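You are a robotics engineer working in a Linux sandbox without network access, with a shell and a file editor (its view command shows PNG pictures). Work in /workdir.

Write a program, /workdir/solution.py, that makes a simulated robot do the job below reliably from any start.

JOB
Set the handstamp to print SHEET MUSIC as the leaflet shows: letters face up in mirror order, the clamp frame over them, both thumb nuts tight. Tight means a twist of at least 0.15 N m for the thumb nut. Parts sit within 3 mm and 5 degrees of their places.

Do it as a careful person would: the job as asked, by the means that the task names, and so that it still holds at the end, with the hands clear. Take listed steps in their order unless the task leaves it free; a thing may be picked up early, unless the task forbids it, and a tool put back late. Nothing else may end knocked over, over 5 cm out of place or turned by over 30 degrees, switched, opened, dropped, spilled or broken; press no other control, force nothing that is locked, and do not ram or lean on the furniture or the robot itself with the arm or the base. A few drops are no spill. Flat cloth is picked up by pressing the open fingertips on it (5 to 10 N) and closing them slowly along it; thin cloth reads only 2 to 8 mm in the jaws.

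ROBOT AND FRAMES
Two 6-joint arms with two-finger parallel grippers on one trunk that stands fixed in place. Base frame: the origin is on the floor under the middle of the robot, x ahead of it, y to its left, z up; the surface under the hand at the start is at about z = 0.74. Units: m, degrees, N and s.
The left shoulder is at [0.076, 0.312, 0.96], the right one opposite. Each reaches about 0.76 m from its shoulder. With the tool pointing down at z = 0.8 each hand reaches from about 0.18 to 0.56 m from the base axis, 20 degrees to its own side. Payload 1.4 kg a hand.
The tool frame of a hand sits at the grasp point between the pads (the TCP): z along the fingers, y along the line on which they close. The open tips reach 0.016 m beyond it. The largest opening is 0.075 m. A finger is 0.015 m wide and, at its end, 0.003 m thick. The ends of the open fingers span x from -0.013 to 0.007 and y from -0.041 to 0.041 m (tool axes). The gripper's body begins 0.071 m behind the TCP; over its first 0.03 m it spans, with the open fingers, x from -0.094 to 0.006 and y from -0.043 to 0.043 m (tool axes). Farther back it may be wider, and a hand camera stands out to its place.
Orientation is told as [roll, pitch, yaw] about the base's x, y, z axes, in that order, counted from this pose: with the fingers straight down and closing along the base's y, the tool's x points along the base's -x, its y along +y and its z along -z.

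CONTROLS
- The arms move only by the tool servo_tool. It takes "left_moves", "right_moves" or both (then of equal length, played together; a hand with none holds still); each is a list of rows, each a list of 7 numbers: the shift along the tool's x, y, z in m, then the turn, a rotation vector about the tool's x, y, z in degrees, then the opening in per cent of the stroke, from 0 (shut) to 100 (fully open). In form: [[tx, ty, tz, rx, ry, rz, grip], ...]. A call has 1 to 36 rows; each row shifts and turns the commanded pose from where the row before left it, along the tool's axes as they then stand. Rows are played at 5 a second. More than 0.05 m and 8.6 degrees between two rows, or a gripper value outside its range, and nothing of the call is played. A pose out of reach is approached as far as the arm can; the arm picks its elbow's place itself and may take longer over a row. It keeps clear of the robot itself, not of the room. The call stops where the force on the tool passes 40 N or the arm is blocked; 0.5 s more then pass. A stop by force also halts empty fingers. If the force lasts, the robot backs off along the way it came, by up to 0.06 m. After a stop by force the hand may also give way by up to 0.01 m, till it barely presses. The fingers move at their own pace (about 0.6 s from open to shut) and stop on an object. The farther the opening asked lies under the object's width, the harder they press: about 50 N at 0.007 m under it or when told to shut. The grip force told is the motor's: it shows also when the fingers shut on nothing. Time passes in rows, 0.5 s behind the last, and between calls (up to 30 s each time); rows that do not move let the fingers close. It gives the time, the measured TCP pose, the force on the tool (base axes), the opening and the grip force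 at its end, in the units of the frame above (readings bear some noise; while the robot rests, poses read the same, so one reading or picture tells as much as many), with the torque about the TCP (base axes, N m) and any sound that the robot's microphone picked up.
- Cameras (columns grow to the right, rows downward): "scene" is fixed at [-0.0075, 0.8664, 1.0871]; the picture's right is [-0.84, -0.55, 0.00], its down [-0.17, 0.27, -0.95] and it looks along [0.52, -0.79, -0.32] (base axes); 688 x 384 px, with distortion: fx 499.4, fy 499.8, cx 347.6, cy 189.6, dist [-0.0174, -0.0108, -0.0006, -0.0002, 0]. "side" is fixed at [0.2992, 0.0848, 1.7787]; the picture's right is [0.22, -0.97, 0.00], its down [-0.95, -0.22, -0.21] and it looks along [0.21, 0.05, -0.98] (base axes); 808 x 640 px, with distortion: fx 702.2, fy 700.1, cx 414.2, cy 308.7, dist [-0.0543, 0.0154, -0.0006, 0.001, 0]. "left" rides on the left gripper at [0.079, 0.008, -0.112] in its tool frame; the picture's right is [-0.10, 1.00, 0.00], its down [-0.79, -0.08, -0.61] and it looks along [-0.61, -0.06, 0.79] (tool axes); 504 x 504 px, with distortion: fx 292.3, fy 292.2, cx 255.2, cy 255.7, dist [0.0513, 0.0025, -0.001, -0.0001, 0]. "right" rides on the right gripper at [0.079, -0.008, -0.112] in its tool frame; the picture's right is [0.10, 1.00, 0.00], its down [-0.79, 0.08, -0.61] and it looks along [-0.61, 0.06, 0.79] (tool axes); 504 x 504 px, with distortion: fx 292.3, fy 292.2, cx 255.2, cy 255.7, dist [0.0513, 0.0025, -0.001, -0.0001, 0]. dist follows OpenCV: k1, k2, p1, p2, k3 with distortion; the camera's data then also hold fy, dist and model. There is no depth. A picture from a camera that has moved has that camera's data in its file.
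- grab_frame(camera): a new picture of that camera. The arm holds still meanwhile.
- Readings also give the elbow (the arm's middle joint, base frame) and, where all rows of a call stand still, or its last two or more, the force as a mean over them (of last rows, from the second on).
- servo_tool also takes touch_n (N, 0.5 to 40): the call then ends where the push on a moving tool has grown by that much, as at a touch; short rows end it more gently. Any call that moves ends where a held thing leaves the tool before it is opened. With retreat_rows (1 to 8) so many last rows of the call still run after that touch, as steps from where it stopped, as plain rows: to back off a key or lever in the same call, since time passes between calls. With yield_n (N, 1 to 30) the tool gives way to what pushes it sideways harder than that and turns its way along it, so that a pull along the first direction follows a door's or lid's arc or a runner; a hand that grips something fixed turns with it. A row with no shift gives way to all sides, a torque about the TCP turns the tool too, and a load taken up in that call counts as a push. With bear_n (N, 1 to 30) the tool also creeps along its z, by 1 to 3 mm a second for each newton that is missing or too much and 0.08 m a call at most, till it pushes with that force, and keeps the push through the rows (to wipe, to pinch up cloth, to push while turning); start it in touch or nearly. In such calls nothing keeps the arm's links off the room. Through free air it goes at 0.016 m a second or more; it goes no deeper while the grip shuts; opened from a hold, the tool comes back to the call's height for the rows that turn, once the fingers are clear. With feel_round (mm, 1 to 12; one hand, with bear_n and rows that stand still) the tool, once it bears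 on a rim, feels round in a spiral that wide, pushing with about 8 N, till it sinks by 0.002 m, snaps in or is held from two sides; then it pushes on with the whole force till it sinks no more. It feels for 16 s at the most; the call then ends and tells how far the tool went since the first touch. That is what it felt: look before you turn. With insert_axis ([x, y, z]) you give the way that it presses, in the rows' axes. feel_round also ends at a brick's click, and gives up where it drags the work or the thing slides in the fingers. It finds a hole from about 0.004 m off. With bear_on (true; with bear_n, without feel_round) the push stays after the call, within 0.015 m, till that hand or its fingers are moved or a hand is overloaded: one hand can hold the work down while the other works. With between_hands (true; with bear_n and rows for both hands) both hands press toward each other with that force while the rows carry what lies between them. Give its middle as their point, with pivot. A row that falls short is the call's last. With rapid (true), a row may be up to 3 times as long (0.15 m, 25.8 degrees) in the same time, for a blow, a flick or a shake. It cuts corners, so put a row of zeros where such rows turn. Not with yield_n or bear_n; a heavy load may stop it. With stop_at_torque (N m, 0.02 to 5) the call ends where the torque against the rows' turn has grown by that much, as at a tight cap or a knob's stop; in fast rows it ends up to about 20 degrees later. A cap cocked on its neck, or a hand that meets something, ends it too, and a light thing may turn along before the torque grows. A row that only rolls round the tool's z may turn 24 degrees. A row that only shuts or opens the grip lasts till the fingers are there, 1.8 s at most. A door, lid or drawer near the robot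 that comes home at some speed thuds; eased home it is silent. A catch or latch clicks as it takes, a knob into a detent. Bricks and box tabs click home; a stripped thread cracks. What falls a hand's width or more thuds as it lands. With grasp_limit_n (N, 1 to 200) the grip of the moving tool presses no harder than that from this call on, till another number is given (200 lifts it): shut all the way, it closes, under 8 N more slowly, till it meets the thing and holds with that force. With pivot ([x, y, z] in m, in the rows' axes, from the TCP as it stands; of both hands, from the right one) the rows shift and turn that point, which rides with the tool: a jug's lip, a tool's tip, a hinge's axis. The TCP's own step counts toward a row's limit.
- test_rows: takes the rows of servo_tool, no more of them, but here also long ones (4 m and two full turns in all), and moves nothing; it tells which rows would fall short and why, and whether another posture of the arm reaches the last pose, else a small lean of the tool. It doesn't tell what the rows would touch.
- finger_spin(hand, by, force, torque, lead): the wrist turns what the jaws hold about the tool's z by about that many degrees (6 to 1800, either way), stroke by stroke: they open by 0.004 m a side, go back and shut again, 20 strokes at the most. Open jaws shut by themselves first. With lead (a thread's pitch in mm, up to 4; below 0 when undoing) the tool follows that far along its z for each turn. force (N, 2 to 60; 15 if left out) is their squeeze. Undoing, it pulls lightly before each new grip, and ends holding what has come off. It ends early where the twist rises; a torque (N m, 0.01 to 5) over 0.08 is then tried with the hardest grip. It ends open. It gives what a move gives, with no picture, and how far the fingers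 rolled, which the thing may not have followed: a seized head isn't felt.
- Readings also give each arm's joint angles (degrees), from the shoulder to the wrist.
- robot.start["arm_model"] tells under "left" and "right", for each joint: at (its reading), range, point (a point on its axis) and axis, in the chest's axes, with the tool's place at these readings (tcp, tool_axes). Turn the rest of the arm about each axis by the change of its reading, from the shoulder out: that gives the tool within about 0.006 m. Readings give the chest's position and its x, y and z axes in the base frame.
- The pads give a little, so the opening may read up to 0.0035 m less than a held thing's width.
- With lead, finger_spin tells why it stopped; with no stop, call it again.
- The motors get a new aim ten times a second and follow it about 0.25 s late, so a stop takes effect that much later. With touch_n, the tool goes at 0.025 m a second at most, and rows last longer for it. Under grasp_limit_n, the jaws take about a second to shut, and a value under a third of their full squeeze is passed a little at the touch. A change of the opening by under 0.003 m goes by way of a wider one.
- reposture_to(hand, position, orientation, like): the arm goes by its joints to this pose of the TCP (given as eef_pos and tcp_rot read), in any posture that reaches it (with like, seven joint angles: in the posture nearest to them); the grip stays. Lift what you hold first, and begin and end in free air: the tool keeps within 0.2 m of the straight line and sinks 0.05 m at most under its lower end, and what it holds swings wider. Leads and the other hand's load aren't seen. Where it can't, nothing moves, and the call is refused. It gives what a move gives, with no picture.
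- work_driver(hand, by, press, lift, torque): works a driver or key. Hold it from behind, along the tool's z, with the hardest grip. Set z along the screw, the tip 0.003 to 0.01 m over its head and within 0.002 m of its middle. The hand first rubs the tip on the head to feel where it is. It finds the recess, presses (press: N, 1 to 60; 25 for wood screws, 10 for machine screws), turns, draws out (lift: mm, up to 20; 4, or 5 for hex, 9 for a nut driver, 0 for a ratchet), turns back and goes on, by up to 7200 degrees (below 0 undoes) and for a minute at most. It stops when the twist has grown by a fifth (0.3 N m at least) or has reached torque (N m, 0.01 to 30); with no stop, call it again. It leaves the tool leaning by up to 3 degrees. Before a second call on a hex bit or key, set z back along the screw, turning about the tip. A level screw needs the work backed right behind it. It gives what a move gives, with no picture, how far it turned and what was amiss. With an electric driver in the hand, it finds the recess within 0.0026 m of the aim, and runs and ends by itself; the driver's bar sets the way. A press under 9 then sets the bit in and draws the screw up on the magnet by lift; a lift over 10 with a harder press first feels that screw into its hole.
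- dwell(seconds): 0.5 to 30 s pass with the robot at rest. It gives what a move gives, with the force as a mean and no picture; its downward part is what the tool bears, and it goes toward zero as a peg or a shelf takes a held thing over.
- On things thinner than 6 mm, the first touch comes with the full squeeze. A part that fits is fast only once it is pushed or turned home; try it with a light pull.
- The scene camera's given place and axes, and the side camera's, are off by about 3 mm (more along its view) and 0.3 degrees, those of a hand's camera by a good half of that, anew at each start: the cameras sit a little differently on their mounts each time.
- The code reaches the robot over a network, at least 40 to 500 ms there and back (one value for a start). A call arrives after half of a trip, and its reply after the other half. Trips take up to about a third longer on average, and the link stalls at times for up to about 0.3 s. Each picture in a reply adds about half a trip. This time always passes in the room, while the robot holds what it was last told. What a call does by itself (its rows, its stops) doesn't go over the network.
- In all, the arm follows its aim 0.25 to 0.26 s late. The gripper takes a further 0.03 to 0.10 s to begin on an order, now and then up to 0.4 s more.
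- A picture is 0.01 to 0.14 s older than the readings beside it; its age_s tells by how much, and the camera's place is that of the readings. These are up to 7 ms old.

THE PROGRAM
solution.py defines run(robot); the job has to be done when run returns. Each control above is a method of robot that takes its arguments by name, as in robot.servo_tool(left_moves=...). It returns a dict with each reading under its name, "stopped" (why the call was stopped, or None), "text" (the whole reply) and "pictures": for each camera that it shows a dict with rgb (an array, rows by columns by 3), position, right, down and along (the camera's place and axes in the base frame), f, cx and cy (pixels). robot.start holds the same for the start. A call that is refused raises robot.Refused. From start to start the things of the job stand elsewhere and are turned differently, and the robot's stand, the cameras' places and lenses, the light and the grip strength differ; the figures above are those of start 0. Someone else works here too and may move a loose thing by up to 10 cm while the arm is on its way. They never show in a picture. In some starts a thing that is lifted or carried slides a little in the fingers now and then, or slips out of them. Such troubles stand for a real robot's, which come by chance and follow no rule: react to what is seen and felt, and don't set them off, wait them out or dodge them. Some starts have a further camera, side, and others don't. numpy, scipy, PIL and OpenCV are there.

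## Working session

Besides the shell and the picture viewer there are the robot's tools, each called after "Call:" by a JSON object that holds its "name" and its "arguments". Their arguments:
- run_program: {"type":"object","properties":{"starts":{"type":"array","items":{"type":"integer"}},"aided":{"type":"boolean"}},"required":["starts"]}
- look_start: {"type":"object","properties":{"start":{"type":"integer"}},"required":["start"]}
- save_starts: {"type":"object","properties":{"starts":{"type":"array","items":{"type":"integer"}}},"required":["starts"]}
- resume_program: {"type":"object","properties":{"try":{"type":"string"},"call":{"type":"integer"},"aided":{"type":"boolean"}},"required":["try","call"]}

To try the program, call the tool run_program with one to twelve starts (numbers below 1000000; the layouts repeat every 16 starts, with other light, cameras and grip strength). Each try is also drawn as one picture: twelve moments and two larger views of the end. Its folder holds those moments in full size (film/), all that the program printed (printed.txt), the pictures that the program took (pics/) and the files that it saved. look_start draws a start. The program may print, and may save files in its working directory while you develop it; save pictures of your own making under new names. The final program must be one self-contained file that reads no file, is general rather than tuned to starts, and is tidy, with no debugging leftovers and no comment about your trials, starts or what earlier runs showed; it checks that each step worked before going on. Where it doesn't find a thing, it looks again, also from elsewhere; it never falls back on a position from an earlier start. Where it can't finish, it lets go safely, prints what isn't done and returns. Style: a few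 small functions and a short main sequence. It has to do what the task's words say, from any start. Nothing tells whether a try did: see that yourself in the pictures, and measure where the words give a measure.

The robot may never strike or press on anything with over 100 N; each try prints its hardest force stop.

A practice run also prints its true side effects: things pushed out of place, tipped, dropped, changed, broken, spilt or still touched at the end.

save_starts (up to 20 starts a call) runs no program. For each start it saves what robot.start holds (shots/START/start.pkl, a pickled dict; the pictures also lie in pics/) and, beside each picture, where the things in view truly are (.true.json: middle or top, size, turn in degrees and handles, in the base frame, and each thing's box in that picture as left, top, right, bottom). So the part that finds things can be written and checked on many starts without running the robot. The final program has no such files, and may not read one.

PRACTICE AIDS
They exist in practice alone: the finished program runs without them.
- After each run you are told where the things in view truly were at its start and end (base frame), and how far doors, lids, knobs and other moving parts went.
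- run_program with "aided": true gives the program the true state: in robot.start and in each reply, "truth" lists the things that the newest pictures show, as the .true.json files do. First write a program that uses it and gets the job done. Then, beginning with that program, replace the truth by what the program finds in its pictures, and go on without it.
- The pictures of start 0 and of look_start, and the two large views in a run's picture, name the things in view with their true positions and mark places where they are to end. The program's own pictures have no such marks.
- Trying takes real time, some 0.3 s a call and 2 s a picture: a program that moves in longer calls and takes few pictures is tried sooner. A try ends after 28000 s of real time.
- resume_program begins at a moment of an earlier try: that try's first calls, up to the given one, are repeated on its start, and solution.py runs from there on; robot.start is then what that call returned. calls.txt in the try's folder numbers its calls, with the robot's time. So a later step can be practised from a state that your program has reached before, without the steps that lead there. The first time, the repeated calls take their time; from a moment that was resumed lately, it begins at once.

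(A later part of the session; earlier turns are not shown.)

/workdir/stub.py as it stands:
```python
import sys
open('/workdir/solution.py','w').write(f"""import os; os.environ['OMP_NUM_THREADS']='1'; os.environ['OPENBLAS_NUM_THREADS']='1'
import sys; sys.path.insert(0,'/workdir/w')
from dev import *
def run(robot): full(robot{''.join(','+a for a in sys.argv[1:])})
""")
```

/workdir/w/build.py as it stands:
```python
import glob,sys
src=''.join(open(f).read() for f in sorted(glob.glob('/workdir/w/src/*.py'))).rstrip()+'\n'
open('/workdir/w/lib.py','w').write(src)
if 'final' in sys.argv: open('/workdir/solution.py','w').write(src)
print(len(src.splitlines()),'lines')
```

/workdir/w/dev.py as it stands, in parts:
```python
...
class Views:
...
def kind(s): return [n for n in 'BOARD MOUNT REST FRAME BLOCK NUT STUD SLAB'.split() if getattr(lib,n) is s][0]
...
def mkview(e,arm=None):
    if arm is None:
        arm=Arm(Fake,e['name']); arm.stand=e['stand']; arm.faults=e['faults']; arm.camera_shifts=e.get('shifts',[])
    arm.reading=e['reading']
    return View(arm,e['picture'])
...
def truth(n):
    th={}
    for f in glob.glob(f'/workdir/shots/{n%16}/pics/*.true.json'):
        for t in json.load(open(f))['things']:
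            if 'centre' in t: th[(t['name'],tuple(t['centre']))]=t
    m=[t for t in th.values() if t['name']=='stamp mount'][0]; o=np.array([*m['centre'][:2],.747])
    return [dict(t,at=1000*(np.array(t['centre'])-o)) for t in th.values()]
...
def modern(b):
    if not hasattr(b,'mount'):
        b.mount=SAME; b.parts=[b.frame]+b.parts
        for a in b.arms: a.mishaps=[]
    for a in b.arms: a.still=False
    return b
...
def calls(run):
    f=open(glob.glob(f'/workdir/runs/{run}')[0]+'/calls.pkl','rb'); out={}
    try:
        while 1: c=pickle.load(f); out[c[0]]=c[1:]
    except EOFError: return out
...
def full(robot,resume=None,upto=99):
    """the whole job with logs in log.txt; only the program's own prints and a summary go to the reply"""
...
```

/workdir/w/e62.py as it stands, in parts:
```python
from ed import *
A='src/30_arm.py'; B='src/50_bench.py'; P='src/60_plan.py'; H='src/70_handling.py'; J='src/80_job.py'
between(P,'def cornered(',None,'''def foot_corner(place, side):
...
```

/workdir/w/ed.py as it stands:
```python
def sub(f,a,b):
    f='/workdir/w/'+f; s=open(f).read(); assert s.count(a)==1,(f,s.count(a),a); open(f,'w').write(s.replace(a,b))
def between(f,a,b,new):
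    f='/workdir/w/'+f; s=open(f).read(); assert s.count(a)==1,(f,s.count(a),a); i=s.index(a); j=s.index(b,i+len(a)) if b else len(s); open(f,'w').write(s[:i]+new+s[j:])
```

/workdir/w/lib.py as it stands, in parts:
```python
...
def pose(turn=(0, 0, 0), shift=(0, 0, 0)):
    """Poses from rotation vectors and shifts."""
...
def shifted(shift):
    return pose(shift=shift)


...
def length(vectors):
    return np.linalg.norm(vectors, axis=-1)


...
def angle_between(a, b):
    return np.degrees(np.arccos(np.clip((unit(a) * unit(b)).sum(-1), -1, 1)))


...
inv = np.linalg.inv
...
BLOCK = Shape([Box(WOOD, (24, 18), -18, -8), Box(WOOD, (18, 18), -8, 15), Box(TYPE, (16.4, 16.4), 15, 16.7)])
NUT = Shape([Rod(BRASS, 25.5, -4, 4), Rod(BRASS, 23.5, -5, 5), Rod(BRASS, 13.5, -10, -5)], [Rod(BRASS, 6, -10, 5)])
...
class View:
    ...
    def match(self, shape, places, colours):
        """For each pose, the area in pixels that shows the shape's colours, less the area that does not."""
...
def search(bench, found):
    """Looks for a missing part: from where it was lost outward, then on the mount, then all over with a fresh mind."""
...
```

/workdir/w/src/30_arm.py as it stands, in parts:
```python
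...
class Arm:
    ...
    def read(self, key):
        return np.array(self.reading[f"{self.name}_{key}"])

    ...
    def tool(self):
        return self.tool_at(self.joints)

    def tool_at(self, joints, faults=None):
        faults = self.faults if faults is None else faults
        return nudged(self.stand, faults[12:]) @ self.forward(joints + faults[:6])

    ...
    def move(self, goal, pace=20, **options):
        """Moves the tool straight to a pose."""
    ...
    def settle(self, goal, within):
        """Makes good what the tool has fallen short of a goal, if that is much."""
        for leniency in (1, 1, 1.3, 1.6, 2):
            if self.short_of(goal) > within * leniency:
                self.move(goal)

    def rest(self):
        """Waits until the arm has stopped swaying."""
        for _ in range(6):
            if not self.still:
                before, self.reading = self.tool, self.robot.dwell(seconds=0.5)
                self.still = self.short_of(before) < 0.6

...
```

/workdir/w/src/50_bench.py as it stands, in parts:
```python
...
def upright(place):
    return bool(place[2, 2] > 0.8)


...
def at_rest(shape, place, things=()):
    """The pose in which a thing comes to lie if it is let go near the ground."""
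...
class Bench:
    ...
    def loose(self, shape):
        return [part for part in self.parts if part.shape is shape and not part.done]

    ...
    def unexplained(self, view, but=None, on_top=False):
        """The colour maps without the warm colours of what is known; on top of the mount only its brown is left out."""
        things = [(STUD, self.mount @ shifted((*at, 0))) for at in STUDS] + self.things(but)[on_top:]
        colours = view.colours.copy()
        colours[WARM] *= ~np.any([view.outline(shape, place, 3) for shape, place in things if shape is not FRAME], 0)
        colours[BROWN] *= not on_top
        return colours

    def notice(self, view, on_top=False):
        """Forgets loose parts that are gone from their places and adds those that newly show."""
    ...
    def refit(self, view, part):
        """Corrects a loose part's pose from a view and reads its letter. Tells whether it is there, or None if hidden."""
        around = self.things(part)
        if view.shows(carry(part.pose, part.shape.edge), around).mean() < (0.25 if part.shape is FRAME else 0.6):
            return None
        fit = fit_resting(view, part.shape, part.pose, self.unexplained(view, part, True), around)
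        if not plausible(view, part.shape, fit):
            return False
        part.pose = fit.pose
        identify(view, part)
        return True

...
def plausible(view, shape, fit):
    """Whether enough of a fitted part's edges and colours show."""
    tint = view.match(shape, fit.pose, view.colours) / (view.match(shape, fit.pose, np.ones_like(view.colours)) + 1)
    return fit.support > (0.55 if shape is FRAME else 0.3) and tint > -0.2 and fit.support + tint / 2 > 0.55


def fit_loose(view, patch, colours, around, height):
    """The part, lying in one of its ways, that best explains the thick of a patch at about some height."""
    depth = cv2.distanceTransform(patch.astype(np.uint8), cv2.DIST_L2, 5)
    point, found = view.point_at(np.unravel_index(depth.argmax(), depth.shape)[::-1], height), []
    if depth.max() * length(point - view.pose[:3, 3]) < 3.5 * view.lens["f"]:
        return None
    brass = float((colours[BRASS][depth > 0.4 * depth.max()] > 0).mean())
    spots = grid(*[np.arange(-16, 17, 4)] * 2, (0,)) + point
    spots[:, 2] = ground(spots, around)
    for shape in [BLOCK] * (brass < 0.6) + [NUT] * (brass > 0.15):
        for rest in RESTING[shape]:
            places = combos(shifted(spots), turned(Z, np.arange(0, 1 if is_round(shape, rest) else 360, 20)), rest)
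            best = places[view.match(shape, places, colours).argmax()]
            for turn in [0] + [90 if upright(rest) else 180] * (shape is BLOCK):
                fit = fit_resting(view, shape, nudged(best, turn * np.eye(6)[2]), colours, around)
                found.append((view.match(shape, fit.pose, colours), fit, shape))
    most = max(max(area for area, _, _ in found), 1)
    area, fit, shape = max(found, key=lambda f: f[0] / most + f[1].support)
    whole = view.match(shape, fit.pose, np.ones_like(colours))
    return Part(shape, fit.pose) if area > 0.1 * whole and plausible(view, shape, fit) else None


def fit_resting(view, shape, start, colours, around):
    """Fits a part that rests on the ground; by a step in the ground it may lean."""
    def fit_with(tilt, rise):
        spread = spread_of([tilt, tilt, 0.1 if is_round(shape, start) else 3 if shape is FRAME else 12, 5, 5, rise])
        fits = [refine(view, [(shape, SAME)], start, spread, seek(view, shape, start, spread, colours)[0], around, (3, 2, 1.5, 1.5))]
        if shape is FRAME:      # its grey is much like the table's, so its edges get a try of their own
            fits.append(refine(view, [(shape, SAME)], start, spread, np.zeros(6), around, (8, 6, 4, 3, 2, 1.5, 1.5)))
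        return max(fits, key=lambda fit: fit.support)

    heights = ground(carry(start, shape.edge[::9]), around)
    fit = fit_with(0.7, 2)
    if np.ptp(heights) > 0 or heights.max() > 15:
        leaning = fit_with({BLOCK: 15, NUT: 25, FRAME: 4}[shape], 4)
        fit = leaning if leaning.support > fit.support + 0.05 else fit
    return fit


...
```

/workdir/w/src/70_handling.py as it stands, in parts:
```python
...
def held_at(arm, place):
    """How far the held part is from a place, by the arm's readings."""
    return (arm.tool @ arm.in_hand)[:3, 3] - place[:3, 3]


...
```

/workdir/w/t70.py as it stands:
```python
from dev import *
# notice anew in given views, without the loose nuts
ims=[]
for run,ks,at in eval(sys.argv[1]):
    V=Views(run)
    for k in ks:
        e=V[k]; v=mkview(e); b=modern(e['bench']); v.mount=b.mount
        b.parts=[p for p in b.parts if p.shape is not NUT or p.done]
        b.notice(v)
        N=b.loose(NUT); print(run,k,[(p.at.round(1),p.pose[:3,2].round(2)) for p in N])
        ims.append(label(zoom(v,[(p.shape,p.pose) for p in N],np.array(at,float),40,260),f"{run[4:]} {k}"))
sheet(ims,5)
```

View /workdir/w/a.png

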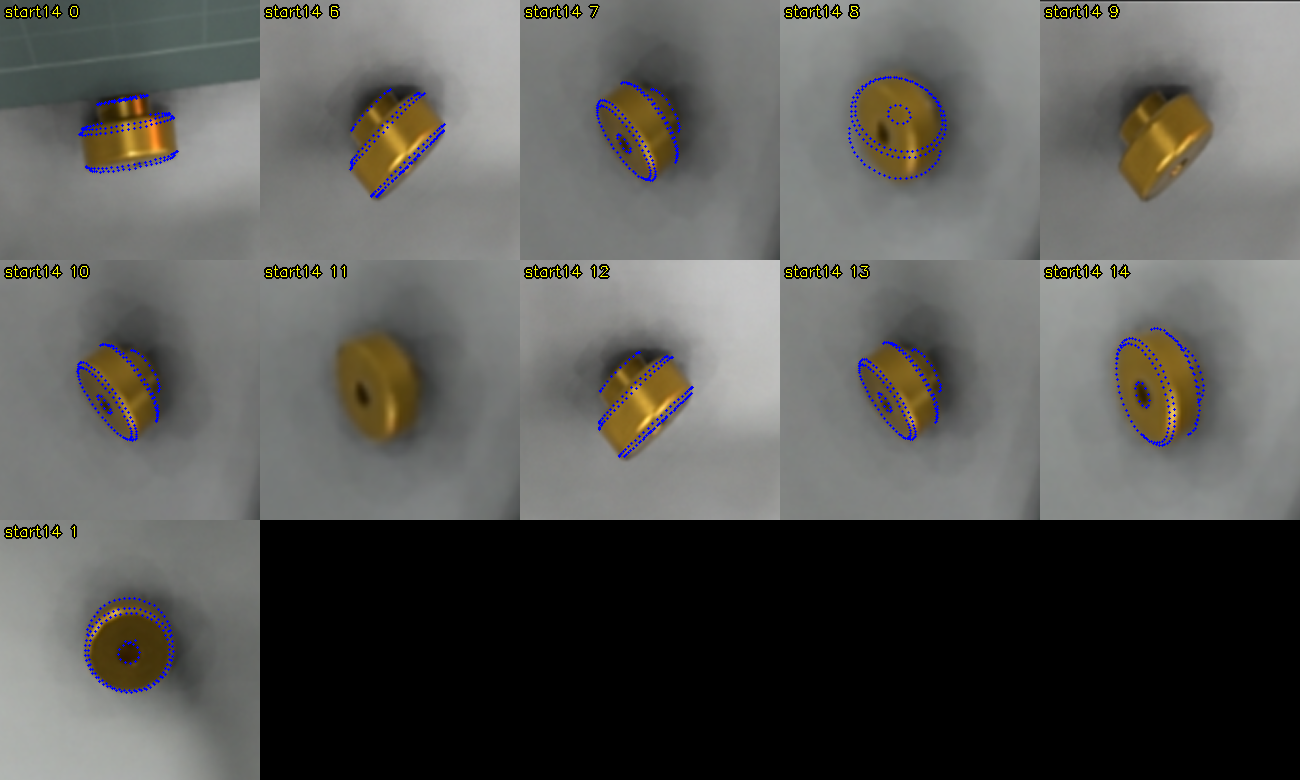

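```bash
cd /workdir/w; export OMP_NUM_THREADS=1; python3 - <<'E'
from ed import *
sub('src/50_bench.py','''            for turn in [0] + [90 if upright(rest) else 180] * (shape is BLOCK):
''','''            for turn in (0, 90 if upright(rest) else 180) if shape is BLOCK else range(0, 360, 360 if upright(rest) else 45):
''')
E
python3 build.py; time python3 t70.py "[('046_start14',[0],(161,281,3)),('046_start14',[6,7,8,9,10,11,12,13,14],(198,283,3)),('046_start14',[1],(-211,-156,3))]"
cat > t71.py <<'E'
from dev import *
# nuts as noticed in the survey views of whole runs, against the truth
n=int(sys.argv[2]); V=Views(f'{sys.argv[1]}_start{n}'); T=[t for t in truth(n) if 'nut' in t['name']]; out=[]
for k in range(19,min(34,len(V))):
    e=V[k]
    if e['load']: break
    v=mkview(e); b=modern(e['bench']); v.mount=b.mount
    b.parts=[p for p in b.parts if p.shape is not NUT]; b.notice(v)
    for p in b.loose(NUT):
        t=min(T,key=lambda t:length(t['at']-p.at)); out.append(f"{k}:{length((t['at']-p.at)[:2]):.0f}mm {angle_between(p.pose[:3,2],Z):.0f}/{t['tilt']}")
print(n,' | '.join(out))
E
nproc; for n in 13 14 15 16 17 18 19 20 21 22 23 24; do echo $n; done | xargs -P 6 -n1 python3 t71.py 040
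```

```text
1715 lines
046_start14 0 [(array([162.3, 280.1,   4.9]), array([ 0.7 , -0.06,  0.71]))]
046_start14 6 [(array([201.6, 284.1,   5.2]), array([0.43, 0.56, 0.71]))]
046_start14 7 [(array([200.9, 284.2,   5.2]), array([0.35, 0.61, 0.71]))]
046_start14 8 [(array([200.4, 284.1,   5.6]), array([0.32, 0.62, 0.71]))]
046_start14 9 []
046_start14 10 [(array([200.6, 284.4,   5.1]), array([0.32, 0.62, 0.71]))]
046_start14 11 [(array([200.6, 284. ,   5.4]), array([0.36, 0.6 , 0.71]))]
046_start14 12 [(array([202. , 280.9,   5.1]), array([0.44, 0.55, 0.71]))]
046_start14 13 [(array([200.5, 284. ,   5.1]), array([0.35, 0.61, 0.71]))]
046_start14 14 [(array([200.6, 284.1,   5.2]), array([0.3 , 0.64, 0.71]))]
046_start14 1 [(array([-210.8, -155.1,    2.1]), array([ 0., -0.,  1.]))]
1
14 24:3mm 33/34 | 26:3mm 33/34 | 27:3mm 33/34 | 29:5mm 35/34 | 32:1mm 0/0
13 20:2mm 8/8 | 21:4mm 10/8 | 25:4mm 0/0
16 20:2mm 8/0 | 20:1mm 0/0 | 22:2mm 0/0 | 24:4mm 0/0 | 31:5mm 0/0 | 32:6mm 4/0
17 23:3mm 9/0 | 24:3mm 20/0 | 25:0mm 0/0 | 26:4mm 2/0 | 31:5mm 49/48
15 20:2mm 0/0 | 22:2mm 0/0 | 25:3mm 0/0 | 27:2mm 0/0
18 20:1mm 0/0 | 23:4mm 25/0 | 24:5mm 5/0 | 25:3mm 14/0 | 26:1mm 23/0 | 28:1mm 0/0 | 29:1mm 0/0 | 31:3mm 0/0
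22 19:3mm 0/0 | 21:4mm 45/0 | 21:3mm 0/0 | 24:2mm 0/0 | 26:1mm 0/0 | 27:3mm 0/0
24 22:4mm 49/50 | 23:3mm 50/50 | 24:5mm 51/50 | 30:5mm 4/0 | 31:2mm 19/0 | 32:1mm 29/0
23 19:3mm 0/0 | 19:2mm 0/0 | 20:1mm 0/0 | 21:3mm 0/0 | 25:3mm 0/0 | 26:4mm 0/0 | 27:2mm 0/0
19 21:3mm 0/0 | 22:2mm 0/0 | 25:3mm 0/0 | 30:4mm 0/0 | 33:3mm 0/0
21 19:1mm 4/0 | 20:1mm 7/0 | 21:2mm 0/0 | 22:4mm 0/0 | 28:0mm 8/0 | 30:3mm 10/0
20 21:1mm 8/7 | 22:4mm 41/41 | 24:2mm 7/7 | 25:3mm 0/7 | 26:4mm 41/41 | 27:5mm 45/41 | 29:4mm 45/41 | 31:4mm 45/41
real	0m5.104s
user	0m4.895s
sys	0m0.204s
```

```bash
cd /workdir/w; export OMP_NUM_THREADS=1; python3 - <<'E'
from ed import *
sub('src/50_bench.py','''        fit = fit_resting(view, part.shape, part.pose, self.unexplained(view, part, True), around)
''','''        starts, colours = [part.pose], self.unexplained(view, part, True)
        if part.shape is NUT and part.pose[2, 2] < 0.99:        # from afar a standing nut may seem to lean
            starts.append(at_rest(NUT, shifted(part.at), around))
        fit = max((fit_resting(view, part.shape, start, colours, around) for start in starts), key=lambda fit: fit.support)
''')
E
python3 build.py; python3 - <<'E'
from dev import *
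V=Views('046_start14'); e=V[9]; v=mkview(e); b=modern(e['bench']); v.mount=b.mount
b.parts=[p for p in b.parts if p.shape is not NUT or p.done]
fr=lib.fit_resting
def g(view,shape,start,c,a):
    f=fr(view,shape,start,c,a); print(kind(shape),f.pose[:3,3].round(1),f.pose[:3,2].round(2),round(f.support,2),view.match(shape,f.pose,c).round(),plausible(view,shape,f)); return f
lib.fit_resting=g
b.notice(v)
E
```

```text
1718 lines
NUT [204.  281.2   4. ] [-0.  0.  1.] 0.22 743.0 False
NUT [201.2 281.1   5.4] [0.43 0.56 0.71] 0.31 1138.0 True
NUT [201.7 281.1   5.3] [0.31 0.63 0.72] 0.37 1001.0 True
NUT [202.  281.8   5.8] [-0.25  0.66  0.71] 0.2 668.0 False
NUT [201.9 280.8   4.7] [-0.7  -0.09  0.71] 0.18 578.0 False
NUT [201.3 280.8   5.4] [-0.57 -0.42  0.71] 0.21 469.0 False
NUT [203.  280.2   5.2] [-0.12 -0.7   0.71] 0.13 526.0 False
NUT [200.7 281.3   4.4] [ 0.67 -0.21  0.71] 0.14 659.0 False
NUT [200.7 281.2   4.9] [0.49 0.51 0.7 ] 0.24 1147.0 False
```

```bash
cd /workdir/w; export OMP_NUM_THREADS=1; python3 - <<'E'
from ed import *
sub('src/50_bench.py','''    fit = fit_with(0.7, 2)
''','''    fit = fit_with(5 if shape is NUT and not upright(start) else 0.7, 2)
''')
E
python3 build.py; python3 t70.py "[('046_start14',[0],(161,281,3)),('046_start14',[6,7,8,9,10,11,12,13,14],(198,283,3)),('046_start14',[1],(-211,-156,3))]"
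grep -n "== step13" ../runs/046_start14/log.txt
cd /workdir; cat > solution.py <<'E'
import os; os.environ['OMP_NUM_THREADS']='1'; os.environ['OPENBLAS_NUM_THREADS']='1'
import sys; sys.path.insert(0,'/workdir/w')
from dev import *
def run(robot):
    lib.tighten=lambda b,n:True
    full(robot,resume='046_start14/step13')
E
```

```text
1718 lines
046_start14 0 [(array([162.3, 280.4,   5.1]), array([ 0.67, -0.04,  0.74]))]
046_start14 6 [(array([198.9, 284.1,   6.2]), array([0.51, 0.55, 0.66]))]
046_start14 7 [(array([201.5, 284.6,   4.3]), array([0.31, 0.59, 0.75]))]
046_start14 8 [(array([200.9, 284.2,   4.6]), array([0.29, 0.6 , 0.75]))]
046_start14 9 [(array([199.2, 281.2,   5.8]), array([0.51, 0.55, 0.66]))]
046_start14 10 [(array([201.3, 284.7,   4.1]), array([0.31, 0.59, 0.75]))]
046_start14 11 [(array([201. , 284.2,   4.7]), array([0.34, 0.57, 0.75]))]
046_start14 12 [(array([199.8, 281. ,   5.7]), array([0.52, 0.54, 0.66]))]
046_start14 13 [(array([201.2, 284.5,   3.9]), array([0.3 , 0.59, 0.75]))]
046_start14 14 [(array([200.8, 284.2,   4.5]), array([0.29, 0.6 , 0.75]))]
046_start14 1 [(array([-210.8, -155.1,    2.1]), array([ 0., -0.,  1.]))]
17:== step13 call 626 t 1241.5 cpu 7
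```

Call:
{"name": "resume_program", "arguments": {"try": "046_start14", "call": 626}}

```text
start 14: the program ran to its end; ended at 1435 s after 100 calls; force stops 0; side effects: none; picture: runs/047_start14/film.png
truly, at the start (base frame, m): letter s block middle [0.396, -0.066, 0.758], turned 177.0 degrees; letter h block middle [0.486, 0.477, 0.749], turned -160.0 degrees; letter e block middle [0.522, -0.122, 0.765], turned -126.0 degrees; letter e block middle [0.417, -0.016, 0.758], turned -42.0 degrees; letter t block middle [0.721, 0.216, 0.758], turned 146.0 degrees; letter m block middle [0.45, 0.325, 0.765], turned 69.0 degrees; letter u block middle [0.608, -0.057, 0.765], turned 154.0 degrees; letter s block middle [0.629, -0.241, 0.765], turned -108.0 degrees; letter i block middle [0.416, 0.104, 0.758], turned 156.0 degrees; letter c block middle [0.469, -0.222, 0.765], turned -62.0 degrees; clamp frame middle [0.637, 0.1, 0.764], turned -90.0 degrees; thumb nut middle [0.695, 0.379, 0.75], turned -14.0 degrees; thumb nut middle [0.325, -0.055, 0.747], turned -173.0 degrees; stamp mount middle [0.535, 0.1, 0.768], turned -90.0 degrees
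truly, at the end (base frame, m): letter s block middle [0.512, 0.1, 0.779], turned -91.0 degrees; letter h block middle [0.551, 0.077, 0.779], turned 89.0 degrees; letter e block middle [0.552, 0.099, 0.779], turned -91.0 degrees; letter e block middle [0.552, 0.121, 0.779], turned -91.0 degrees; letter t block middle [0.553, 0.142, 0.779], turned -91.0 degrees; letter m block middle [0.511, 0.057, 0.779], turned -91.0 degrees; letter u block middle [0.512, 0.078, 0.779], turned -91.0 degrees; letter s block middle [0.551, 0.056, 0.779], turned -91.0 degrees; letter i block middle [0.512, 0.121, 0.779], turned -91.0 degrees; letter c block middle [0.513, 0.143, 0.779], turned -91.0 degrees; clamp frame middle [0.532, 0.1, 0.774], turned -91.0 degrees; thumb nut middle [0.531, 0.007, 0.79], turned -69.0 degrees; thumb nut middle [0.534, 0.191, 0.79], turned -173.0 degrees; closet door middle [0.277, -0.716, 1.056], slid to 0.88 (shut 0.0, open 0.88); pink t-shirt middle [0.589, -0.475, 0.775], its own corners (two of the hem, then the upper outer ends) [[0.508, -0.471, 0.742], [0.584, -0.452, 0.741], [0.605, -0.574, 0.741], [0.528, -0.402, 0.743]], the middle of its top edge [0.68, -0.528, 0.742], 17% lying open
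truly, parts that move: closet door slides from 0 (shut) to 880 (open) mm: 880 at the start, 880 to 880 on the way, 880 at the end
```

```bash
cd /workdir; cat runs/047_start14/log.txt | cut -c1-170; cat solution.py
```

```text
== step13 call 626 t 1241.5 cpu 1
fastening the right nut | 
c626 v0 84s search [154. 282.   0.] 
c629 v1 90s fetch NUT None [201. 285.   5.] up0.76 
c629 v1 91s take left NUT None [201. 285.   5.] up0.76 sl51c sk-1 
c634 v2 101s   short [ 0.1 -1.2  0.2] [2.9 3.2 9.3] dq [-0.3 -1.2  1.  -1.  -0.  -0.1] F [-1.4  1.2  0.7]
c637 v2 106s set_down [-190. -120.    5.] up0.62 sl39c sk-6 
c647 v3 130s take left NUT None [-198. -108.    2.] up1.00 sl20b sk0 
c657 v5 152s   held [  -0.6    1.8    0.4 -199.5 -105.3   71.5] mount [ 0.  -0.1 -2.  -0.2] - op 24.5
c657 v5 152s start_nut sl22b sk1 
c662 v6 166s   held [ -2.4   4.2  -0.3   0.2 -93.7  71.3] mount [0.1 0.2 0.1 1.2] R op 24.5
c664 v6 176s   sink [0 0 6] [0.5 0.9 9. ]
c665 v6 180s   sink [0 0 4] [0.6 1.2 8.5]
c666 v6 188s   sink [2 0 4] [1.7 1.6 8.9]
c667 v6 193s   sink [0 0 2] [1.6 1.1 8.8]
c669 v7 200s   held [  1.4  -3.    0.    2.5 -90.6  57. ] mount [ 0.2 -0.3  0.2 -0.1] R op 24.5
c676 v7 229s   sink [0 0 6] [-0.  -1.7  6.3]
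c677 v7 234s   sink [0 0 4] [-0.1 -1.6  5.3]
c678 v7 244s   sink [2 0 4] [ 0.8 -0.3  5.2]
c679 v7 248s   sink [0 0 2] [0.9 0.3 4.8]
c681 v8 255s   held [ -1.6   3.2  -0.5   1.2 -92.3  48.5] mount [ 0.  -1.   0.4  0.5] R op 24.5
c683 v8 265s   short [ 0.1  0.4 -0.2] [-0.8  0.4 -8.2] dq [-0.   0.6  0.6 -0.9 -0.2 -0.2] F [ 0.4 -0.5 -2.4]
c685 v8 272s   short [-1.4  1.9 -0.3] [-2.7 -2.3 -5.2] dq [-0.2  0.2 -0.3  0.5 -2.3 -0.1] F [ 4.2 -3.4 -2. ]
c689 v8 283s   short [ 0.6 -0.3  0.1] [0.4 0.3 6.5] dq [ 0.1 -0.2 -0.8  1.2  0.7  0.1] F [-2.   2.  -0.2]
c691 v8 288s   sink [0 0 6] [ 2.   0.3 11. ]
c692 v8 292s   sink [0 0 4] [1.9 0.8 9.3]
c693 v8 300s   sink [2 0 4] [1.8 0.7 9.7]
c694 v8 306s   sink [0 0 2] [1.9 0.9 9. ]
c696 v9 312s   held [  0.8  -1.    0.7   4.4 -91.6  51.8] mount [-0.6 -2.6  0.7  0.4] R op 24.5
c703 v9 333s   sink [0 0 6] [ 0.7 -0.1  9.5]
c704 v9 337s   sink [0 0 4] [-0.3  0.6  5.7]
c705 v9 345s   sink [2 0 4] [0.2 1.4 6.2]
c706 v9 349s   sink [0 0 2] [0.2 0.9 5.5]
c708 v10 355s   held [  0.8  -2.2   0.5   0.5 -90.3  53.4] mount [-0.6 -2.6  0.3  0.3] R op 24.6
c711 v10 367s   short [-0.4 -0.8  0.3] [2.1 0.1 5.5] dq [-0.1 -0.7  0.4 -0.5  0.3  0.2] F [-2.5  0.5 -0.5]
c715 v10 375s   sink [0 0 6] [ 0.2 -0.5  6.2]
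c716 v10 380s   sink [0 0 4] [-0.4 -0.9  2.1]
c717 v10 389s   sink [2 0 4] [0.8 0.3 1.8]
c718 v10 393s   sink [0 0 2] [0.4 0.3 1.2]
c720 v11 399s   held [ -0.3   2.   -0.5   0.5 -92.3  47. ] mount [-0.7 -2.6  0.9  0.5] R op 24.6
== end call 726 t 1435.3 cpu 20
import os; os.environ['OMP_NUM_THREADS']='1'; os.environ['OPENBLAS_NUM_THREADS']='1'
import sys; sys.path.insert(0,'/workdir/w')
from dev import *
def run(robot):
    lib.tighten=lambda b,n:True
    full(robot,resume='046_start14/step13')
```

```bash
cd /workdir/w; export OMP_NUM_THREADS=1; cat > t72.py <<'E'
from dev import *
run=sys.argv[1]; C=calls(run); V=Views(run); lo,hi=int(sys.argv[2]),int(sys.argv[3])
e=[V[k] for k in range(len(V)) if V[k]['call']<=lo+3][-1]; i=e['name']=='right'; arm=e['bench'].arms[i]; nm=arm.name
for k in range(lo,hi):
    n,a,r,t=C[k]
    if nm+'_eef_pos' in r:
        arm.reading=r; T=arm.tool
        rows=np.array(a.get(nm+'_moves',[[0]*7]))
        print(k,n[:5],len(rows),T[:3,3].round(1),'told-q',(t[i][0]-arm.joints).round(1),'toldxyz',arm.tool_at(t[i][0])[:3,3].round(1),'rows',(arm.tool[:3,:3]@rows[:,:3].sum(0)*1000).round(1),'F',r[nm+'_ft_force'],r['stopped'] or '')
print(arm.joints)
E
python3 t72.py 047_start14 669 716; echo; python3 t72.py 047_start14 632 637
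```

```text
670 servo 4 [ -2.7 -93.2  61.7] told-q [-0.1 -0.4 -0.3  0.4  0.   0. ] toldxyz [ -1.5 -92.8  66.3] rows [ 6.3 -1.  24.6] F [0.2, -1.5, -0.5] 
671 servo 4 [ -3.3 -91.5  61.6] told-q [ 0.   0.6 -0.8  0.8 -1.1  0.2] toldxyz [ -5.6 -93.1  57.5] rows [-4.8  0.1 -8.2] F [0.1, -0.3, 0.5] 
672 dwell 1 [ -3.3 -91.5  61.6] told-q [ 0.   0.6 -0.8  0.8 -1.1  0.2] toldxyz [ -5.6 -93.1  57.5] rows [0. 0. 0.] F [-0.5, 0.0, 0.3] 
673 servo 4 [ -5.2 -94.5  61.4] told-q [ 0.1  0.3  0.1 -0.  -0.5 -0. ] toldxyz [ -7.3 -95.7  57.5] rows [-3.3 -4.2 -1.6] F [-3.2, 4.0, 0.5] 
674 servo 4 [ -5.1 -95.6  57.8] told-q [ 0.1 -0.1  0.4  0.1  0.4 -0.2] toldxyz [ -6.3 -94.5  57.5] rows [ 0.5  0.6 -0.5] F [0.9, -1.6, -1.1] 
675 servo 4 [ -5.9 -96.3  58.4] told-q [ 0.2 -0.6  0.6  0.2  0.7 -0.1] toldxyz [ -7.  -94.9  62.1] rows [-0.8  0.5  4.3] F [2.5, -1.0, -0.1] 
676 servo 4 [ -5.7 -96.2  56.3] told-q [ 0.1 -0.3  0.6 -0.4  0.6  0.2] toldxyz [ -6.  -95.5  57.1] rows [ 1.1  1.1 -3.4] F [2.8, -3.7, -0.2] 
677 servo 8 [ -5.8 -96.1  55.3] told-q [ 0.1  0.7  0.6 -0.3 -0.3  0.3] toldxyz [ -9.9 -94.6  45.2] rows [ -3.7   1.  -11.8] F [-1.7, 1.3, 0.7] 
678 servo 17 [ -4.9 -94.8  55.2] told-q [-0.   0.   0.6 -0.2 -0.2  0.4] toldxyz [ -6.7 -93.4  51.8] rows [3.  1.1 6.6] F [2.5, -2.1, 0.4] 
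679 servo 7 [ -4.8 -94.2  54.7] told-q [ 0.   1.6 -0.2  0.2 -0.7  0.7] toldxyz [ -9.3 -92.   39.5] rows [ -2.2   1.5 -12.3] F [3.6, -3.3, 4.2] 
680 dwell 1 [ -4.8 -94.2  54.7] told-q [ 0.   1.6 -0.2  0.2 -0.7  0.7] toldxyz [ -9.3 -92.   39.5] rows [0. 0. 0.] F [2.7, -3.1, 4.0] 
682 servo 4 [ -5.5 -93.6  55.8] told-q [-0.1 -1.  -0.9  1.2  0.4  0.1] toldxyz [ -2.8 -93.5  68.9] rows [ 5.7 -1.6 29.3] F [-5.9, 4.7, -2.0] 
683 dwell 1 [ -5.6 -93.8  56. ] told-q [-0.1 -1.  -0.8  1.1  0.4  0. ] toldxyz [ -2.8 -93.5  68.9] rows [0. 0. 0.] F [0.4, -0.5, -2.4] 
684 servo 4 [ -9.  -96.5  56.8] told-q [ 0.4 -0.5  0.3 -0.5  2.5  0.3] toldxyz [ -6.6 -95.4  64.4] rows [-2.8 -2.   3.5] F [3.7, -3.6, -2.1] 
685 dwell 1 [ -9.1 -96.5  56.7] told-q [ 0.4 -0.6  0.6 -0.7  2.5  0.3] toldxyz [ -6.6 -95.4  64.4] rows [0. 0. 0.] F [4.2, -3.4, -2.0] 
686 servo 4 [ -9.2 -95.   60.4] told-q [-0.1  0.  -0.9  0.5  0.1  0.1] toldxyz [ -6.6 -95.4  64.4] rows [2.7 2.1 5.3] F [-0.5, 0.5, -2.5] 
687 dwell 1 [ -9.2 -94.9  60.5] told-q [-0.1 -0.1 -0.7  0.2  0.   0. ] toldxyz [ -6.6 -95.4  64.4] rows [0. 0. 0.] F [0.3, -0.3, -2.3] 
688 servo 4 [ -6.1 -93.9  68.4] told-q [-0.3  0.6  0.6 -1.  -0.8 -0.2] toldxyz [ -6.1 -92.9  59.4] rows [ 2.   1.1 -2.7] F [-2.3, 2.9, 0.1] 
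689 dwell 1 [ -6.  -93.8  68.4] told-q [-0.3  0.6  0.6 -1.  -0.8 -0.2] toldxyz [ -6.1 -92.9  59.4] rows [0. 0. 0.] F [-2.0, 2.0, -0.2] 
690 servo 4 [ -6.7 -92.5  62.7] told-q [-0.2  0.6 -0.3 -0.1 -0.8  0. ] toldxyz [ -6.7 -92.3  57.3] rows [-0.3 -0.3 -6.5] F [-3.5, 2.6, 0.0] 
691 servo 5 [ -4.5 -93.8  62.8] told-q [-0.2  0.4  0.5 -0.8 -0.8  0.1] toldxyz [ -5.1 -93.7  55.8] rows [ 0.7 -1.9 -4.7] F [-1.9, 2.1, -0.2] 
692 servo 7 [ -4.6 -93.4  61.1] told-q [-0.1  0.8  0.8 -0.4 -1.4 -0.1] toldxyz [ -9.1 -91.5  47.1] rows [-3.7  2.3 -8.7] F [2.0, -3.2, 2.5] 
693 servo 16 [ -4.7 -93.5  61.5] told-q [-0.1  0.1  1.  -0.7 -1.3 -0.2] toldxyz [ -7.4 -92.9  53.6] rows [ 1.4 -1.5  6.5] F [1.8, -3.6, 0.6] 
694 servo 7 [ -4.6 -93.3  60.8] told-q [-0.2  1.4  0.8 -0.6 -1.8 -0.1] toldxyz [-10.  -91.4  41.3] rows [ -2.    1.6 -12.3] F [1.7, -4.3, 4.4] 
695 dwell 1 [ -4.5 -93.4  60.8] told-q [-0.2  1.4  0.9 -0.6 -1.8 -0.1] toldxyz [-10.  -91.4  41.3] rows [0. 0. 0.] F [1.3, -4.2, 3.8] 
697 servo 4 [ -2.4 -92.3  70.4] told-q [-0.  -0.6  0.7 -0.6 -0.5  0. ] toldxyz [ -2.8 -93.3  71.7] rows [ 5.7 -2.4 30.5] F [-0.7, 1.0, -1.3] 
698 dwell 1 [ -2.4 -92.4  70.4] told-q [-0.  -0.6  0.7 -0.6 -0.5  0. ] toldxyz [ -2.8 -93.3  71.7] rows [0. 0. 0.] F [-1.3, 0.4, -0.3] 
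699 servo 4 [ -8.2 -92.9  67.3] told-q [ 0.1 -0.3  0.4 -0.4 -0.8 -0.3] toldxyz [ -9.3 -95.4  66.9] rows [-7.1 -2.3 -5.4] F [3.0, -2.9, -1.0] 
700 servo 4 [ -8.4 -92.4  63.5] told-q [ 0.1  0.  -0.5  0.5  0.   0.2] toldxyz [ -8.4 -93.2  65.4] rows [ 0.1  1.1 -3.3] F [2.6, -3.3, -0.8] 
701 servo 4 [ -9.7 -93.1  62.7] told-q [ 0.2  0.5 -1.1  0.8  0.3  0.5] toldxyz [ -9.7 -94.   63.4] rows [-1.2 -0.9 -1. ] F [2.4, -2.7, 0.1] 
702 servo 4 [ -9.3 -93.8  66.5] told-q [ 0.1  0.4 -0.  -0.2  0.3  0. ] toldxyz [ -9.7 -94.   63.4] rows [ 0.9 -0.4  2.5] F [-1.3, 1.1, 0.4] 
703 servo 5 [ -8.1 -93.6  64.7] told-q [ 0.   0.8  0.  -0.1  0.1 -0.3] toldxyz [ -9.4 -92.3  57.2] rows [ 0.6  2.  -6.6] F [0.5, 0.0, 0.7] 
704 servo 6 [ -9.  -93.   60.9] told-q [ 0.1  0.8  0.6 -0.5 -0.5 -0.3] toldxyz [-12.2 -92.4  50.4] rows [-2.7 -0.1 -6.8] F [-0.5, 0.3, 1.2] 
705 servo 17 [ -8.5 -92.2  61.4] told-q [ 0.   0.   0.9 -0.8 -0.3 -0.4] toldxyz [ -9.8 -92.3  56.9] rows [2.1 0.1 6.5] F [-1.4, 1.0, -1.8] 
706 servo 7 [ -8.6 -92.6  60.6] told-q [-0.1  1.4  0.3 -0.3 -0.9 -0.5] toldxyz [-12.4 -90.8  44.6] rows [ -2.1   1.4 -12.3] F [-2.8, 2.8, 3.2] 
707 dwell 1 [ -8.6 -92.6  60.6] told-q [-0.1  1.4  0.3 -0.3 -0.9 -0.5] toldxyz [-12.4 -90.8  44.6] rows [0. 0. 0.] F [-2.4, 2.5, 2.0] 
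709 servo 4 [ -8.5 -90.8  65.1] told-q [-0.  -0.6  0.4 -0.6  0.1 -0.1] toldxyz [ -6.7 -91.7  69.9] rows [ 4.9 -0.9 25.3] F [-6.4, 5.8, -1.8] 
710 servo 4 [ -6.6 -94.   69. ] told-q [-0.1  1.  -0.6  0.7 -0.5 -0.4] toldxyz [ -8.5 -92.9  61. ] rows [-0.9 -2.3 -6.3] F [-1.5, 0.9, 0.0] 
711 dwell 1 [ -6.6 -94.   69. ] told-q [-0.1  1.  -0.6  0.7 -0.5 -0.4] toldxyz [ -8.5 -92.9  61. ] rows [0. 0. 0.] F [-2.5, 0.5, -0.5] 
712 servo 4 [ -8.9 -96.3  65.6] told-q [ 0.1  0.4  0.3 -0.2  0.3 -0.2] toldxyz [-10.1 -95.5  61. ] rows [-3.3 -1.9 -5.5] F [-0.6, 1.4, 0.6] 
713 dwell 1 [ -8.9 -96.3  65.5] told-q [ 0.1  0.4  0.2 -0.2  0.3 -0.2] toldxyz [-10.1 -95.5  61. ] rows [0. 0. 0.] F [-0.8, 0.4, -0.5] 
714 servo 4 [ -8.3 -94.3  63.2] told-q [ 0.   0.   1.  -0.8  0.5 -0.2] toldxyz [ -8.9 -92.1  59.5] rows [ 1.4  3.7 -2. ] F [0.3, -0.2, -0.4] 
715 servo 5 [ -8.6 -94.6  59.6] told-q [ 0.1  0.3 -0.1  0.2  0.  -0. ] toldxyz [ -9.8 -94.6  57.6] rows [-1.3 -0.8 -4.5] F [-0.1, -0.6, 0.6] 
[  42.54   62.91   56.31   52.92  112.54 -108.46]

633 servo 6 [197.3 284.4  37.4] told-q [ 0.4  1.5 -1.2  0.8  0.2  0.3] toldxyz [195.1 279.6  26.4] rows [  4.2  -2.9 -54.3] F [-1.1, 0.4, 0.5] 
634 dwell 1 [197.3 284.3  37.3] told-q [ 0.4  1.5 -1.2  0.8  0.2  0.3] toldxyz [195.1 279.6  26.4] rows [0. 0. 0.] F [-1.4, 1.2, 0.7] 
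635 servo 7 [195.  280.3  13.2] told-q [ 0.  -0.5  0.8 -0.4 -0.2 -0.2] toldxyz [195.  279.4  14.3] rows [ -1.5  -2.9 -20.3] F [-1.3, 1.2, -0.2] 
636 servo 1 [195.7 280.5  13.6] told-q [ 0.  -0.  -0.3  0.7 -0.3 -0.2] toldxyz [195.  279.4  14.3] rows [0. 0. 0.] F [-2.1, 0.5, 1.2] 
[ -3.59  84.22  28.3   20.16 107.97  18.07]
```

```bash
cd /workdir/w; python3 - <<'E'
import re,glob
for f in sorted(glob.glob('/workdir/runs/040_start*/log.txt')):
    L=open(f).read().splitlines(); i=0
    for i,l in enumerate(L):
        if 'start_nut' in l:
            H=[]
            for m in L[i+1:]:
                if ' held ' in m: v=[float(x) for x in re.search(r'held \[(.*?)\]',m)[1].split()]; H.append(f"({v[3]:.1f},{abs(v[4])-92:.1f},{v[5]:.0f})")
                elif 'sink' in m or 'short' in m: pass
                else: break
            print(f[18:25],l.split('start_nut')[1],' '.join(H[1:]))
E
sed -n '/^def start_nut/,/^TWIST/p' src_040/70_handling.py
```

```text
start13  sl2c sk2  
start13  sl50c sk-1  
start14  sl2c sk1  
start14  sl46c sk2  (-0.1,0.2,46)
start15  sl2c sk2  (0.5,-0.3,46)
start15  sl6b sk2  
start16  sl2b sk1  
start16  sl19c sk0  
start17  sl0b sk0  
start17  sl5b sk0  
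start18  sl36c sk0  
start18  sl1b sk1  
start18  sl18c sk0  
start19  sl2b sk-2  
start19  sl8b sk3  (-3.1,-1.0,52) (1.1,-2.0,52) (1.1,-0.5,51) (1.5,-1.0,51) (0.5,0.7,45)
start20  sl1b sk1  (-0.1,0.3,45)
start20  sl1c sk-1  (0.9,0.3,53) (1.7,-3.1,50) (-0.3,2.4,52) (1.2,2.6,53) (-0.1,0.3,46)
start21  sl3c sk3  
start21  sl31c sk-0  
start23  sl11c sk1  (-1.5,1.1,51) (0.6,0.7,45)
start23  sl19c sk1  (0.5,0.3,47)
def start_nut(bench, arm, place):
    """Touches the nut to the stud, looks how far off it is and tries anew, until it slides onto the stud's tip."""
    nut = arm.load
    approach(bench, arm, bench.mount @ place @ inv(arm.in_hand))
    arm.move(shifted(24 * Z) @ bench.mount @ place @ inv(arm.in_hand), 10)
    for _ in range(12):
        goal = check_hold(bench, arm).mount @ place
        error = held_at(arm, goal)
        if length(error[:2]) < 2.5 and error[2] < 2.5:
            nut.pose, nut.done = bench.mount @ place, True
            return release(arm)
        if error[2] < 12:
            arm.move(shifted((12 - error[2]) * Z) @ arm.tool)
        arm.move(shifted(11 * Z) @ goal @ inv(arm.in_hand), 10)
        sink(arm, goal, [(0, 0, 8), (0, 0, 3), (0, 0, -3)])
    raise Trouble("it did not go onto its stud")


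TWIST = 0.22            # N m beyond the arm's own friction; the job asks for 0.15
```

```bash
cd /workdir/w; cat > t73.py <<'E'
import re,glob,sys
for f in sorted(glob.glob(f'/workdir/runs/{sys.argv[1]}/log.txt')):
    L=open(f).read().splitlines(); i=0
    for i,l in enumerate(L):
        if 'start_nut' in l:
            H=[]
            for m in L[i+1:]:
                if ' held ' in m: v=[float(x) for x in re.search(r'held \[(.*?)\]',m)[1].split()]; H.append(f"({v[3]:.1f},{abs(v[4])-92:.1f},{v[5]:.0f})")
                elif any(w in m for w in ('take','turn','==','nut:')): break
            print(f.split('/')[3],l.split('start_nut')[1],' '.join(H[1:]))
E
python3 t73.py '040_*'; grep -A8 start_nut ../runs/040_start17/log.txt | head -24
```

```text
040_start13  sl2c sk2  (-0.6,0.8,50) (1.4,-0.6,43)
040_start13  sl50c sk-1  (2.5,-0.7,50) (2.2,-2.2,51) (0.8,-0.1,46)
040_start14  sl2c sk1  (-1.3,-0.8,45)
040_start14  sl46c sk2  (-0.1,0.2,46)
040_start15  sl2c sk2  (0.5,-0.3,46)
040_start15  sl6b sk2  (1.6,-1.6,49) (0.6,0.0,44)
040_start16  sl2b sk1  (0.2,1.4,51) (-0.5,-0.3,46)
040_start16  sl19c sk0  (0.7,1.6,44)
040_start17  sl0b sk0  (0.9,-1.6,50) (1.3,-0.9,50) (1.4,-1.2,50) (-1.4,-0.4,44)
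040_start17  sl5b sk0  (1.4,-1.4,51) (-1.0,-0.4,44)
040_start18  sl36c sk0  (4.6,3.5,53) (1.1,3.3,52) (-1.9,2.9,52) (-0.3,-0.7,52) (3.1,2.1,53) (2.3,1.8,53) (1.9,2.7,52) (0.7,3.2,52) (1.4,4.1,52) (0.9,2.2,52) (2.2,2.1,52)
040_start18  sl1b sk1  (1.2,0.9,51) (1.2,-0.2,50) (-0.0,-0.7,46)
040_start18  sl18c sk0  (0.5,1.3,44)
040_start19  sl2b sk-2  (0.1,0.0,46)
040_start19  sl8b sk3  (-3.1,-1.0,52) (1.1,-2.0,52) (1.1,-0.5,51) (1.5,-1.0,51) (0.5,0.7,45)
040_start20  sl1b sk1  (-0.1,0.3,45)
040_start20  sl1c sk-1  (0.9,0.3,53) (1.7,-3.1,50) (-0.3,2.4,52) (1.2,2.6,53) (-0.1,0.3,46)
040_start21  sl3c sk3  (1.9,-1.0,50) (0.1,-1.8,45)
040_start21  sl31c sk-0  (0.6,0.5,46)
040_start23  sl11c sk1  (-1.5,1.1,51) (0.6,0.7,45)
040_start23  sl19c sk1  (0.5,0.3,47)
c534 v104 1909s start_nut sl0b sk0 
c539 v105 1921s   weak mount 0.42 [ 0.   0.4  0.2 -1.1 -0.5 -0.4]
c539 v105 1921s   held [-0.  -0.2  0.1 -1.2 92.1 67.9] mount [ 0.2 -1.1 -0.5 -0.4] R op 24.2
c541 v105 1928s   sink (0, 0, 8) [ 1.6 -1.6  4.4]
c543 v106 1935s   weak mount 0.41 [-0.1  0.4 -0.  -0.9 -0.8 -0.6]
c543 v106 1936s   held [ 0.3 -1.1  0.2  0.9 90.4 50.3] mount [-0.  -0.9 -0.8 -0.5] R op 24.2
c546 v106 1945s   sink (0, 0, 8) [ 0.9 -1.8  4.2]
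c548 v107 1950s   weak mount 0.40 [-0.1  0.3 -0.1 -1.5 -1.7 -0.7]
c548 v107 1950s   held [-0.7  0.  -0.2  1.3 91.1 50.2] mount [-0.1 -1.5 -1.7 -0.7] R op 24.2
--
c713 v131 2550s start_nut sl5b sk0 
c718 v132 2560s   weak mount 0.49 [ 0.2 -0.1  0.2 -1.  -2.4  0.1]
c718 v132 2560s   held [ -0.1  -0.2   0.1   0.8 -90.   70.5] mount [ 0.2 -1.  -2.3  0.1] R op 24.7
c720 v132 2567s   sink (0, 0, 8) [1.4 0.9 5.1]
c722 v133 2572s   weak mount 0.49 [ 0.2 -0.1  0.1 -1.1 -2.6 -0.2]
c722 v133 2572s   held [  0.   -0.6   0.2   1.4 -90.6  50.8] mount [ 0.1 -1.1 -2.5 -0.2] R op 24.7
c725 v133 2582s   sink (0, 0, 8) [-0.9  0.6 -1. ]
c727 v134 2587s   weak mount 0.48 [ 0.2 -0.1  0.2 -1.2 -2.   0.1]
c727 v134 2587s   held [  0.1   0.1  -0.3  -1.  -91.6  44. ] mount [ 0.2 -1.2 -2.   0.1] R op 24.7
```

```bash
cd /workdir/w; export OMP_NUM_THREADS=1; python3 - <<'E'
from ed import *
sub('src/70_handling.py','''length(error[:2]) < 2.5 and error[2] < 2.5:''','''length(error[:2]) < 2.5 and error[2] < 3.2 - length(error[:2]) / 3:''')
sub('src/70_handling.py','''            arm.move(shifted((12 - error[2]) * Z) @ arm.tool)
        hover = shifted(10 * Z) @ seen @ inv(arm.in_hand)
        arm.move(hover, 10)
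        arm.settle(hover, 1.5)
''','''            arm.move(shifted((12 - error[2]) * Z) @ arm.tool, 5)
            arm.rest()
        for _ in range(3):
            arm.move(shifted(10 * Z) @ seen @ inv(arm.in_hand), 10)
            if length(held_at(arm, seen)[:2]) < 1:
                break
''')
E
python3 build.py; rm -rf src_048; cp -r src src_048; python3 t22.py 4 6 13 14 2>&1 | tail -12; cd /workdir; python3 stub.py; cat solution.py
```

```text
1720 lines
== layout 4 [-475.  100.  213.]
S:l5b/60>5b/39- H:l0c/76>0c/39- E:l25c/30>20c/28- E:l20c/113>20c/42- T:l41c/36>40c/42- M:l0c/52>0c/45- U:l0c/107>0c/60- S:r0c/44>0c/52,l0c/73>0c/61- I:l5c/71>5c/61- C:l45c/25>45c/106,l0c/59>0c/63- F:l16c/36>0c/53 N:l5c/71>5c/40 stl33sl10c/53 N:fetch5,l5b/52>5b/45 stl33sl20c/33 5
== layout 6 [-475.  200.  213.]
S:l30c/81>30c/27- H:l35c/70>35c/38- E:r0c/67>0c/49,l5b/66>5b/31- E:l5b/65>5b/35- T:fetch7,r30b/73>44c/126,l5b/60>5b/38- M:l46c/39>45c/88+ U:r15c/39>15c/94,l5b/60>5b/51- S:r35c/112>39b/80,l5b/69>5b/54- I:l40c/37>40c/64+ C:l2b/70>2b/60,l27b/58>54c/113,l5b/46>5b/59- F:l16c/32>0c/50 N:l5b/37>5b/54 stl33sl10c/46 N:fetch5,l20b/60>20b/35 stl25sl30c/25 37
== layout 13 [-425.  200.  213.]
S:r35c/56>35c/36- H:l5b/30>5b/56- E:r35c/28>35c/116,l5b/51>5b/59- E:l0c/75>0c/110,l30b/75>60c/73- T:l5b/121>5b/63- M:l16c/40>0c/32- U:l20c/110>20c/68+ S:l30c/45>30c/77- I:l5b/56>5b/76+ C:r5c/40>5c/79,l5b/79>5b/78+ F:l8c/42>0c/71 N:l0c/107>0c/49 stl33sl0c/49 N:fetch6,r5b/91>5b/38 stl33sl20c/32 11
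== layout 14 [-475.  200.  213.]
S:l35c/76>35c/63+ H:fetch7,l30b/104>60c/53- E:l24b/26>5b/30- E:l25c/81>25c/35- T:l50c/26>50c/91,l5b/83>5b/38- M:l15c/89>15c/35- U:r31c/33>30c/72,l5b/83>5b/51- S:r9b/30>5b/75,l5b/67>5b/54- I:l5b/57>5b/57- C:l45c/29>45c/66+ F:l16c/32>0c/50 N:l40c/35>40c/96 stl33sl10c/46 N:l25c/92>25c/43 stl25sl30c/25 11
import os; os.environ['OMP_NUM_THREADS']='1'; os.environ['OPENBLAS_NUM_THREADS']='1'
import sys; sys.path.insert(0,'/workdir/w')
from dev import *
def run(robot): full(robot)
```

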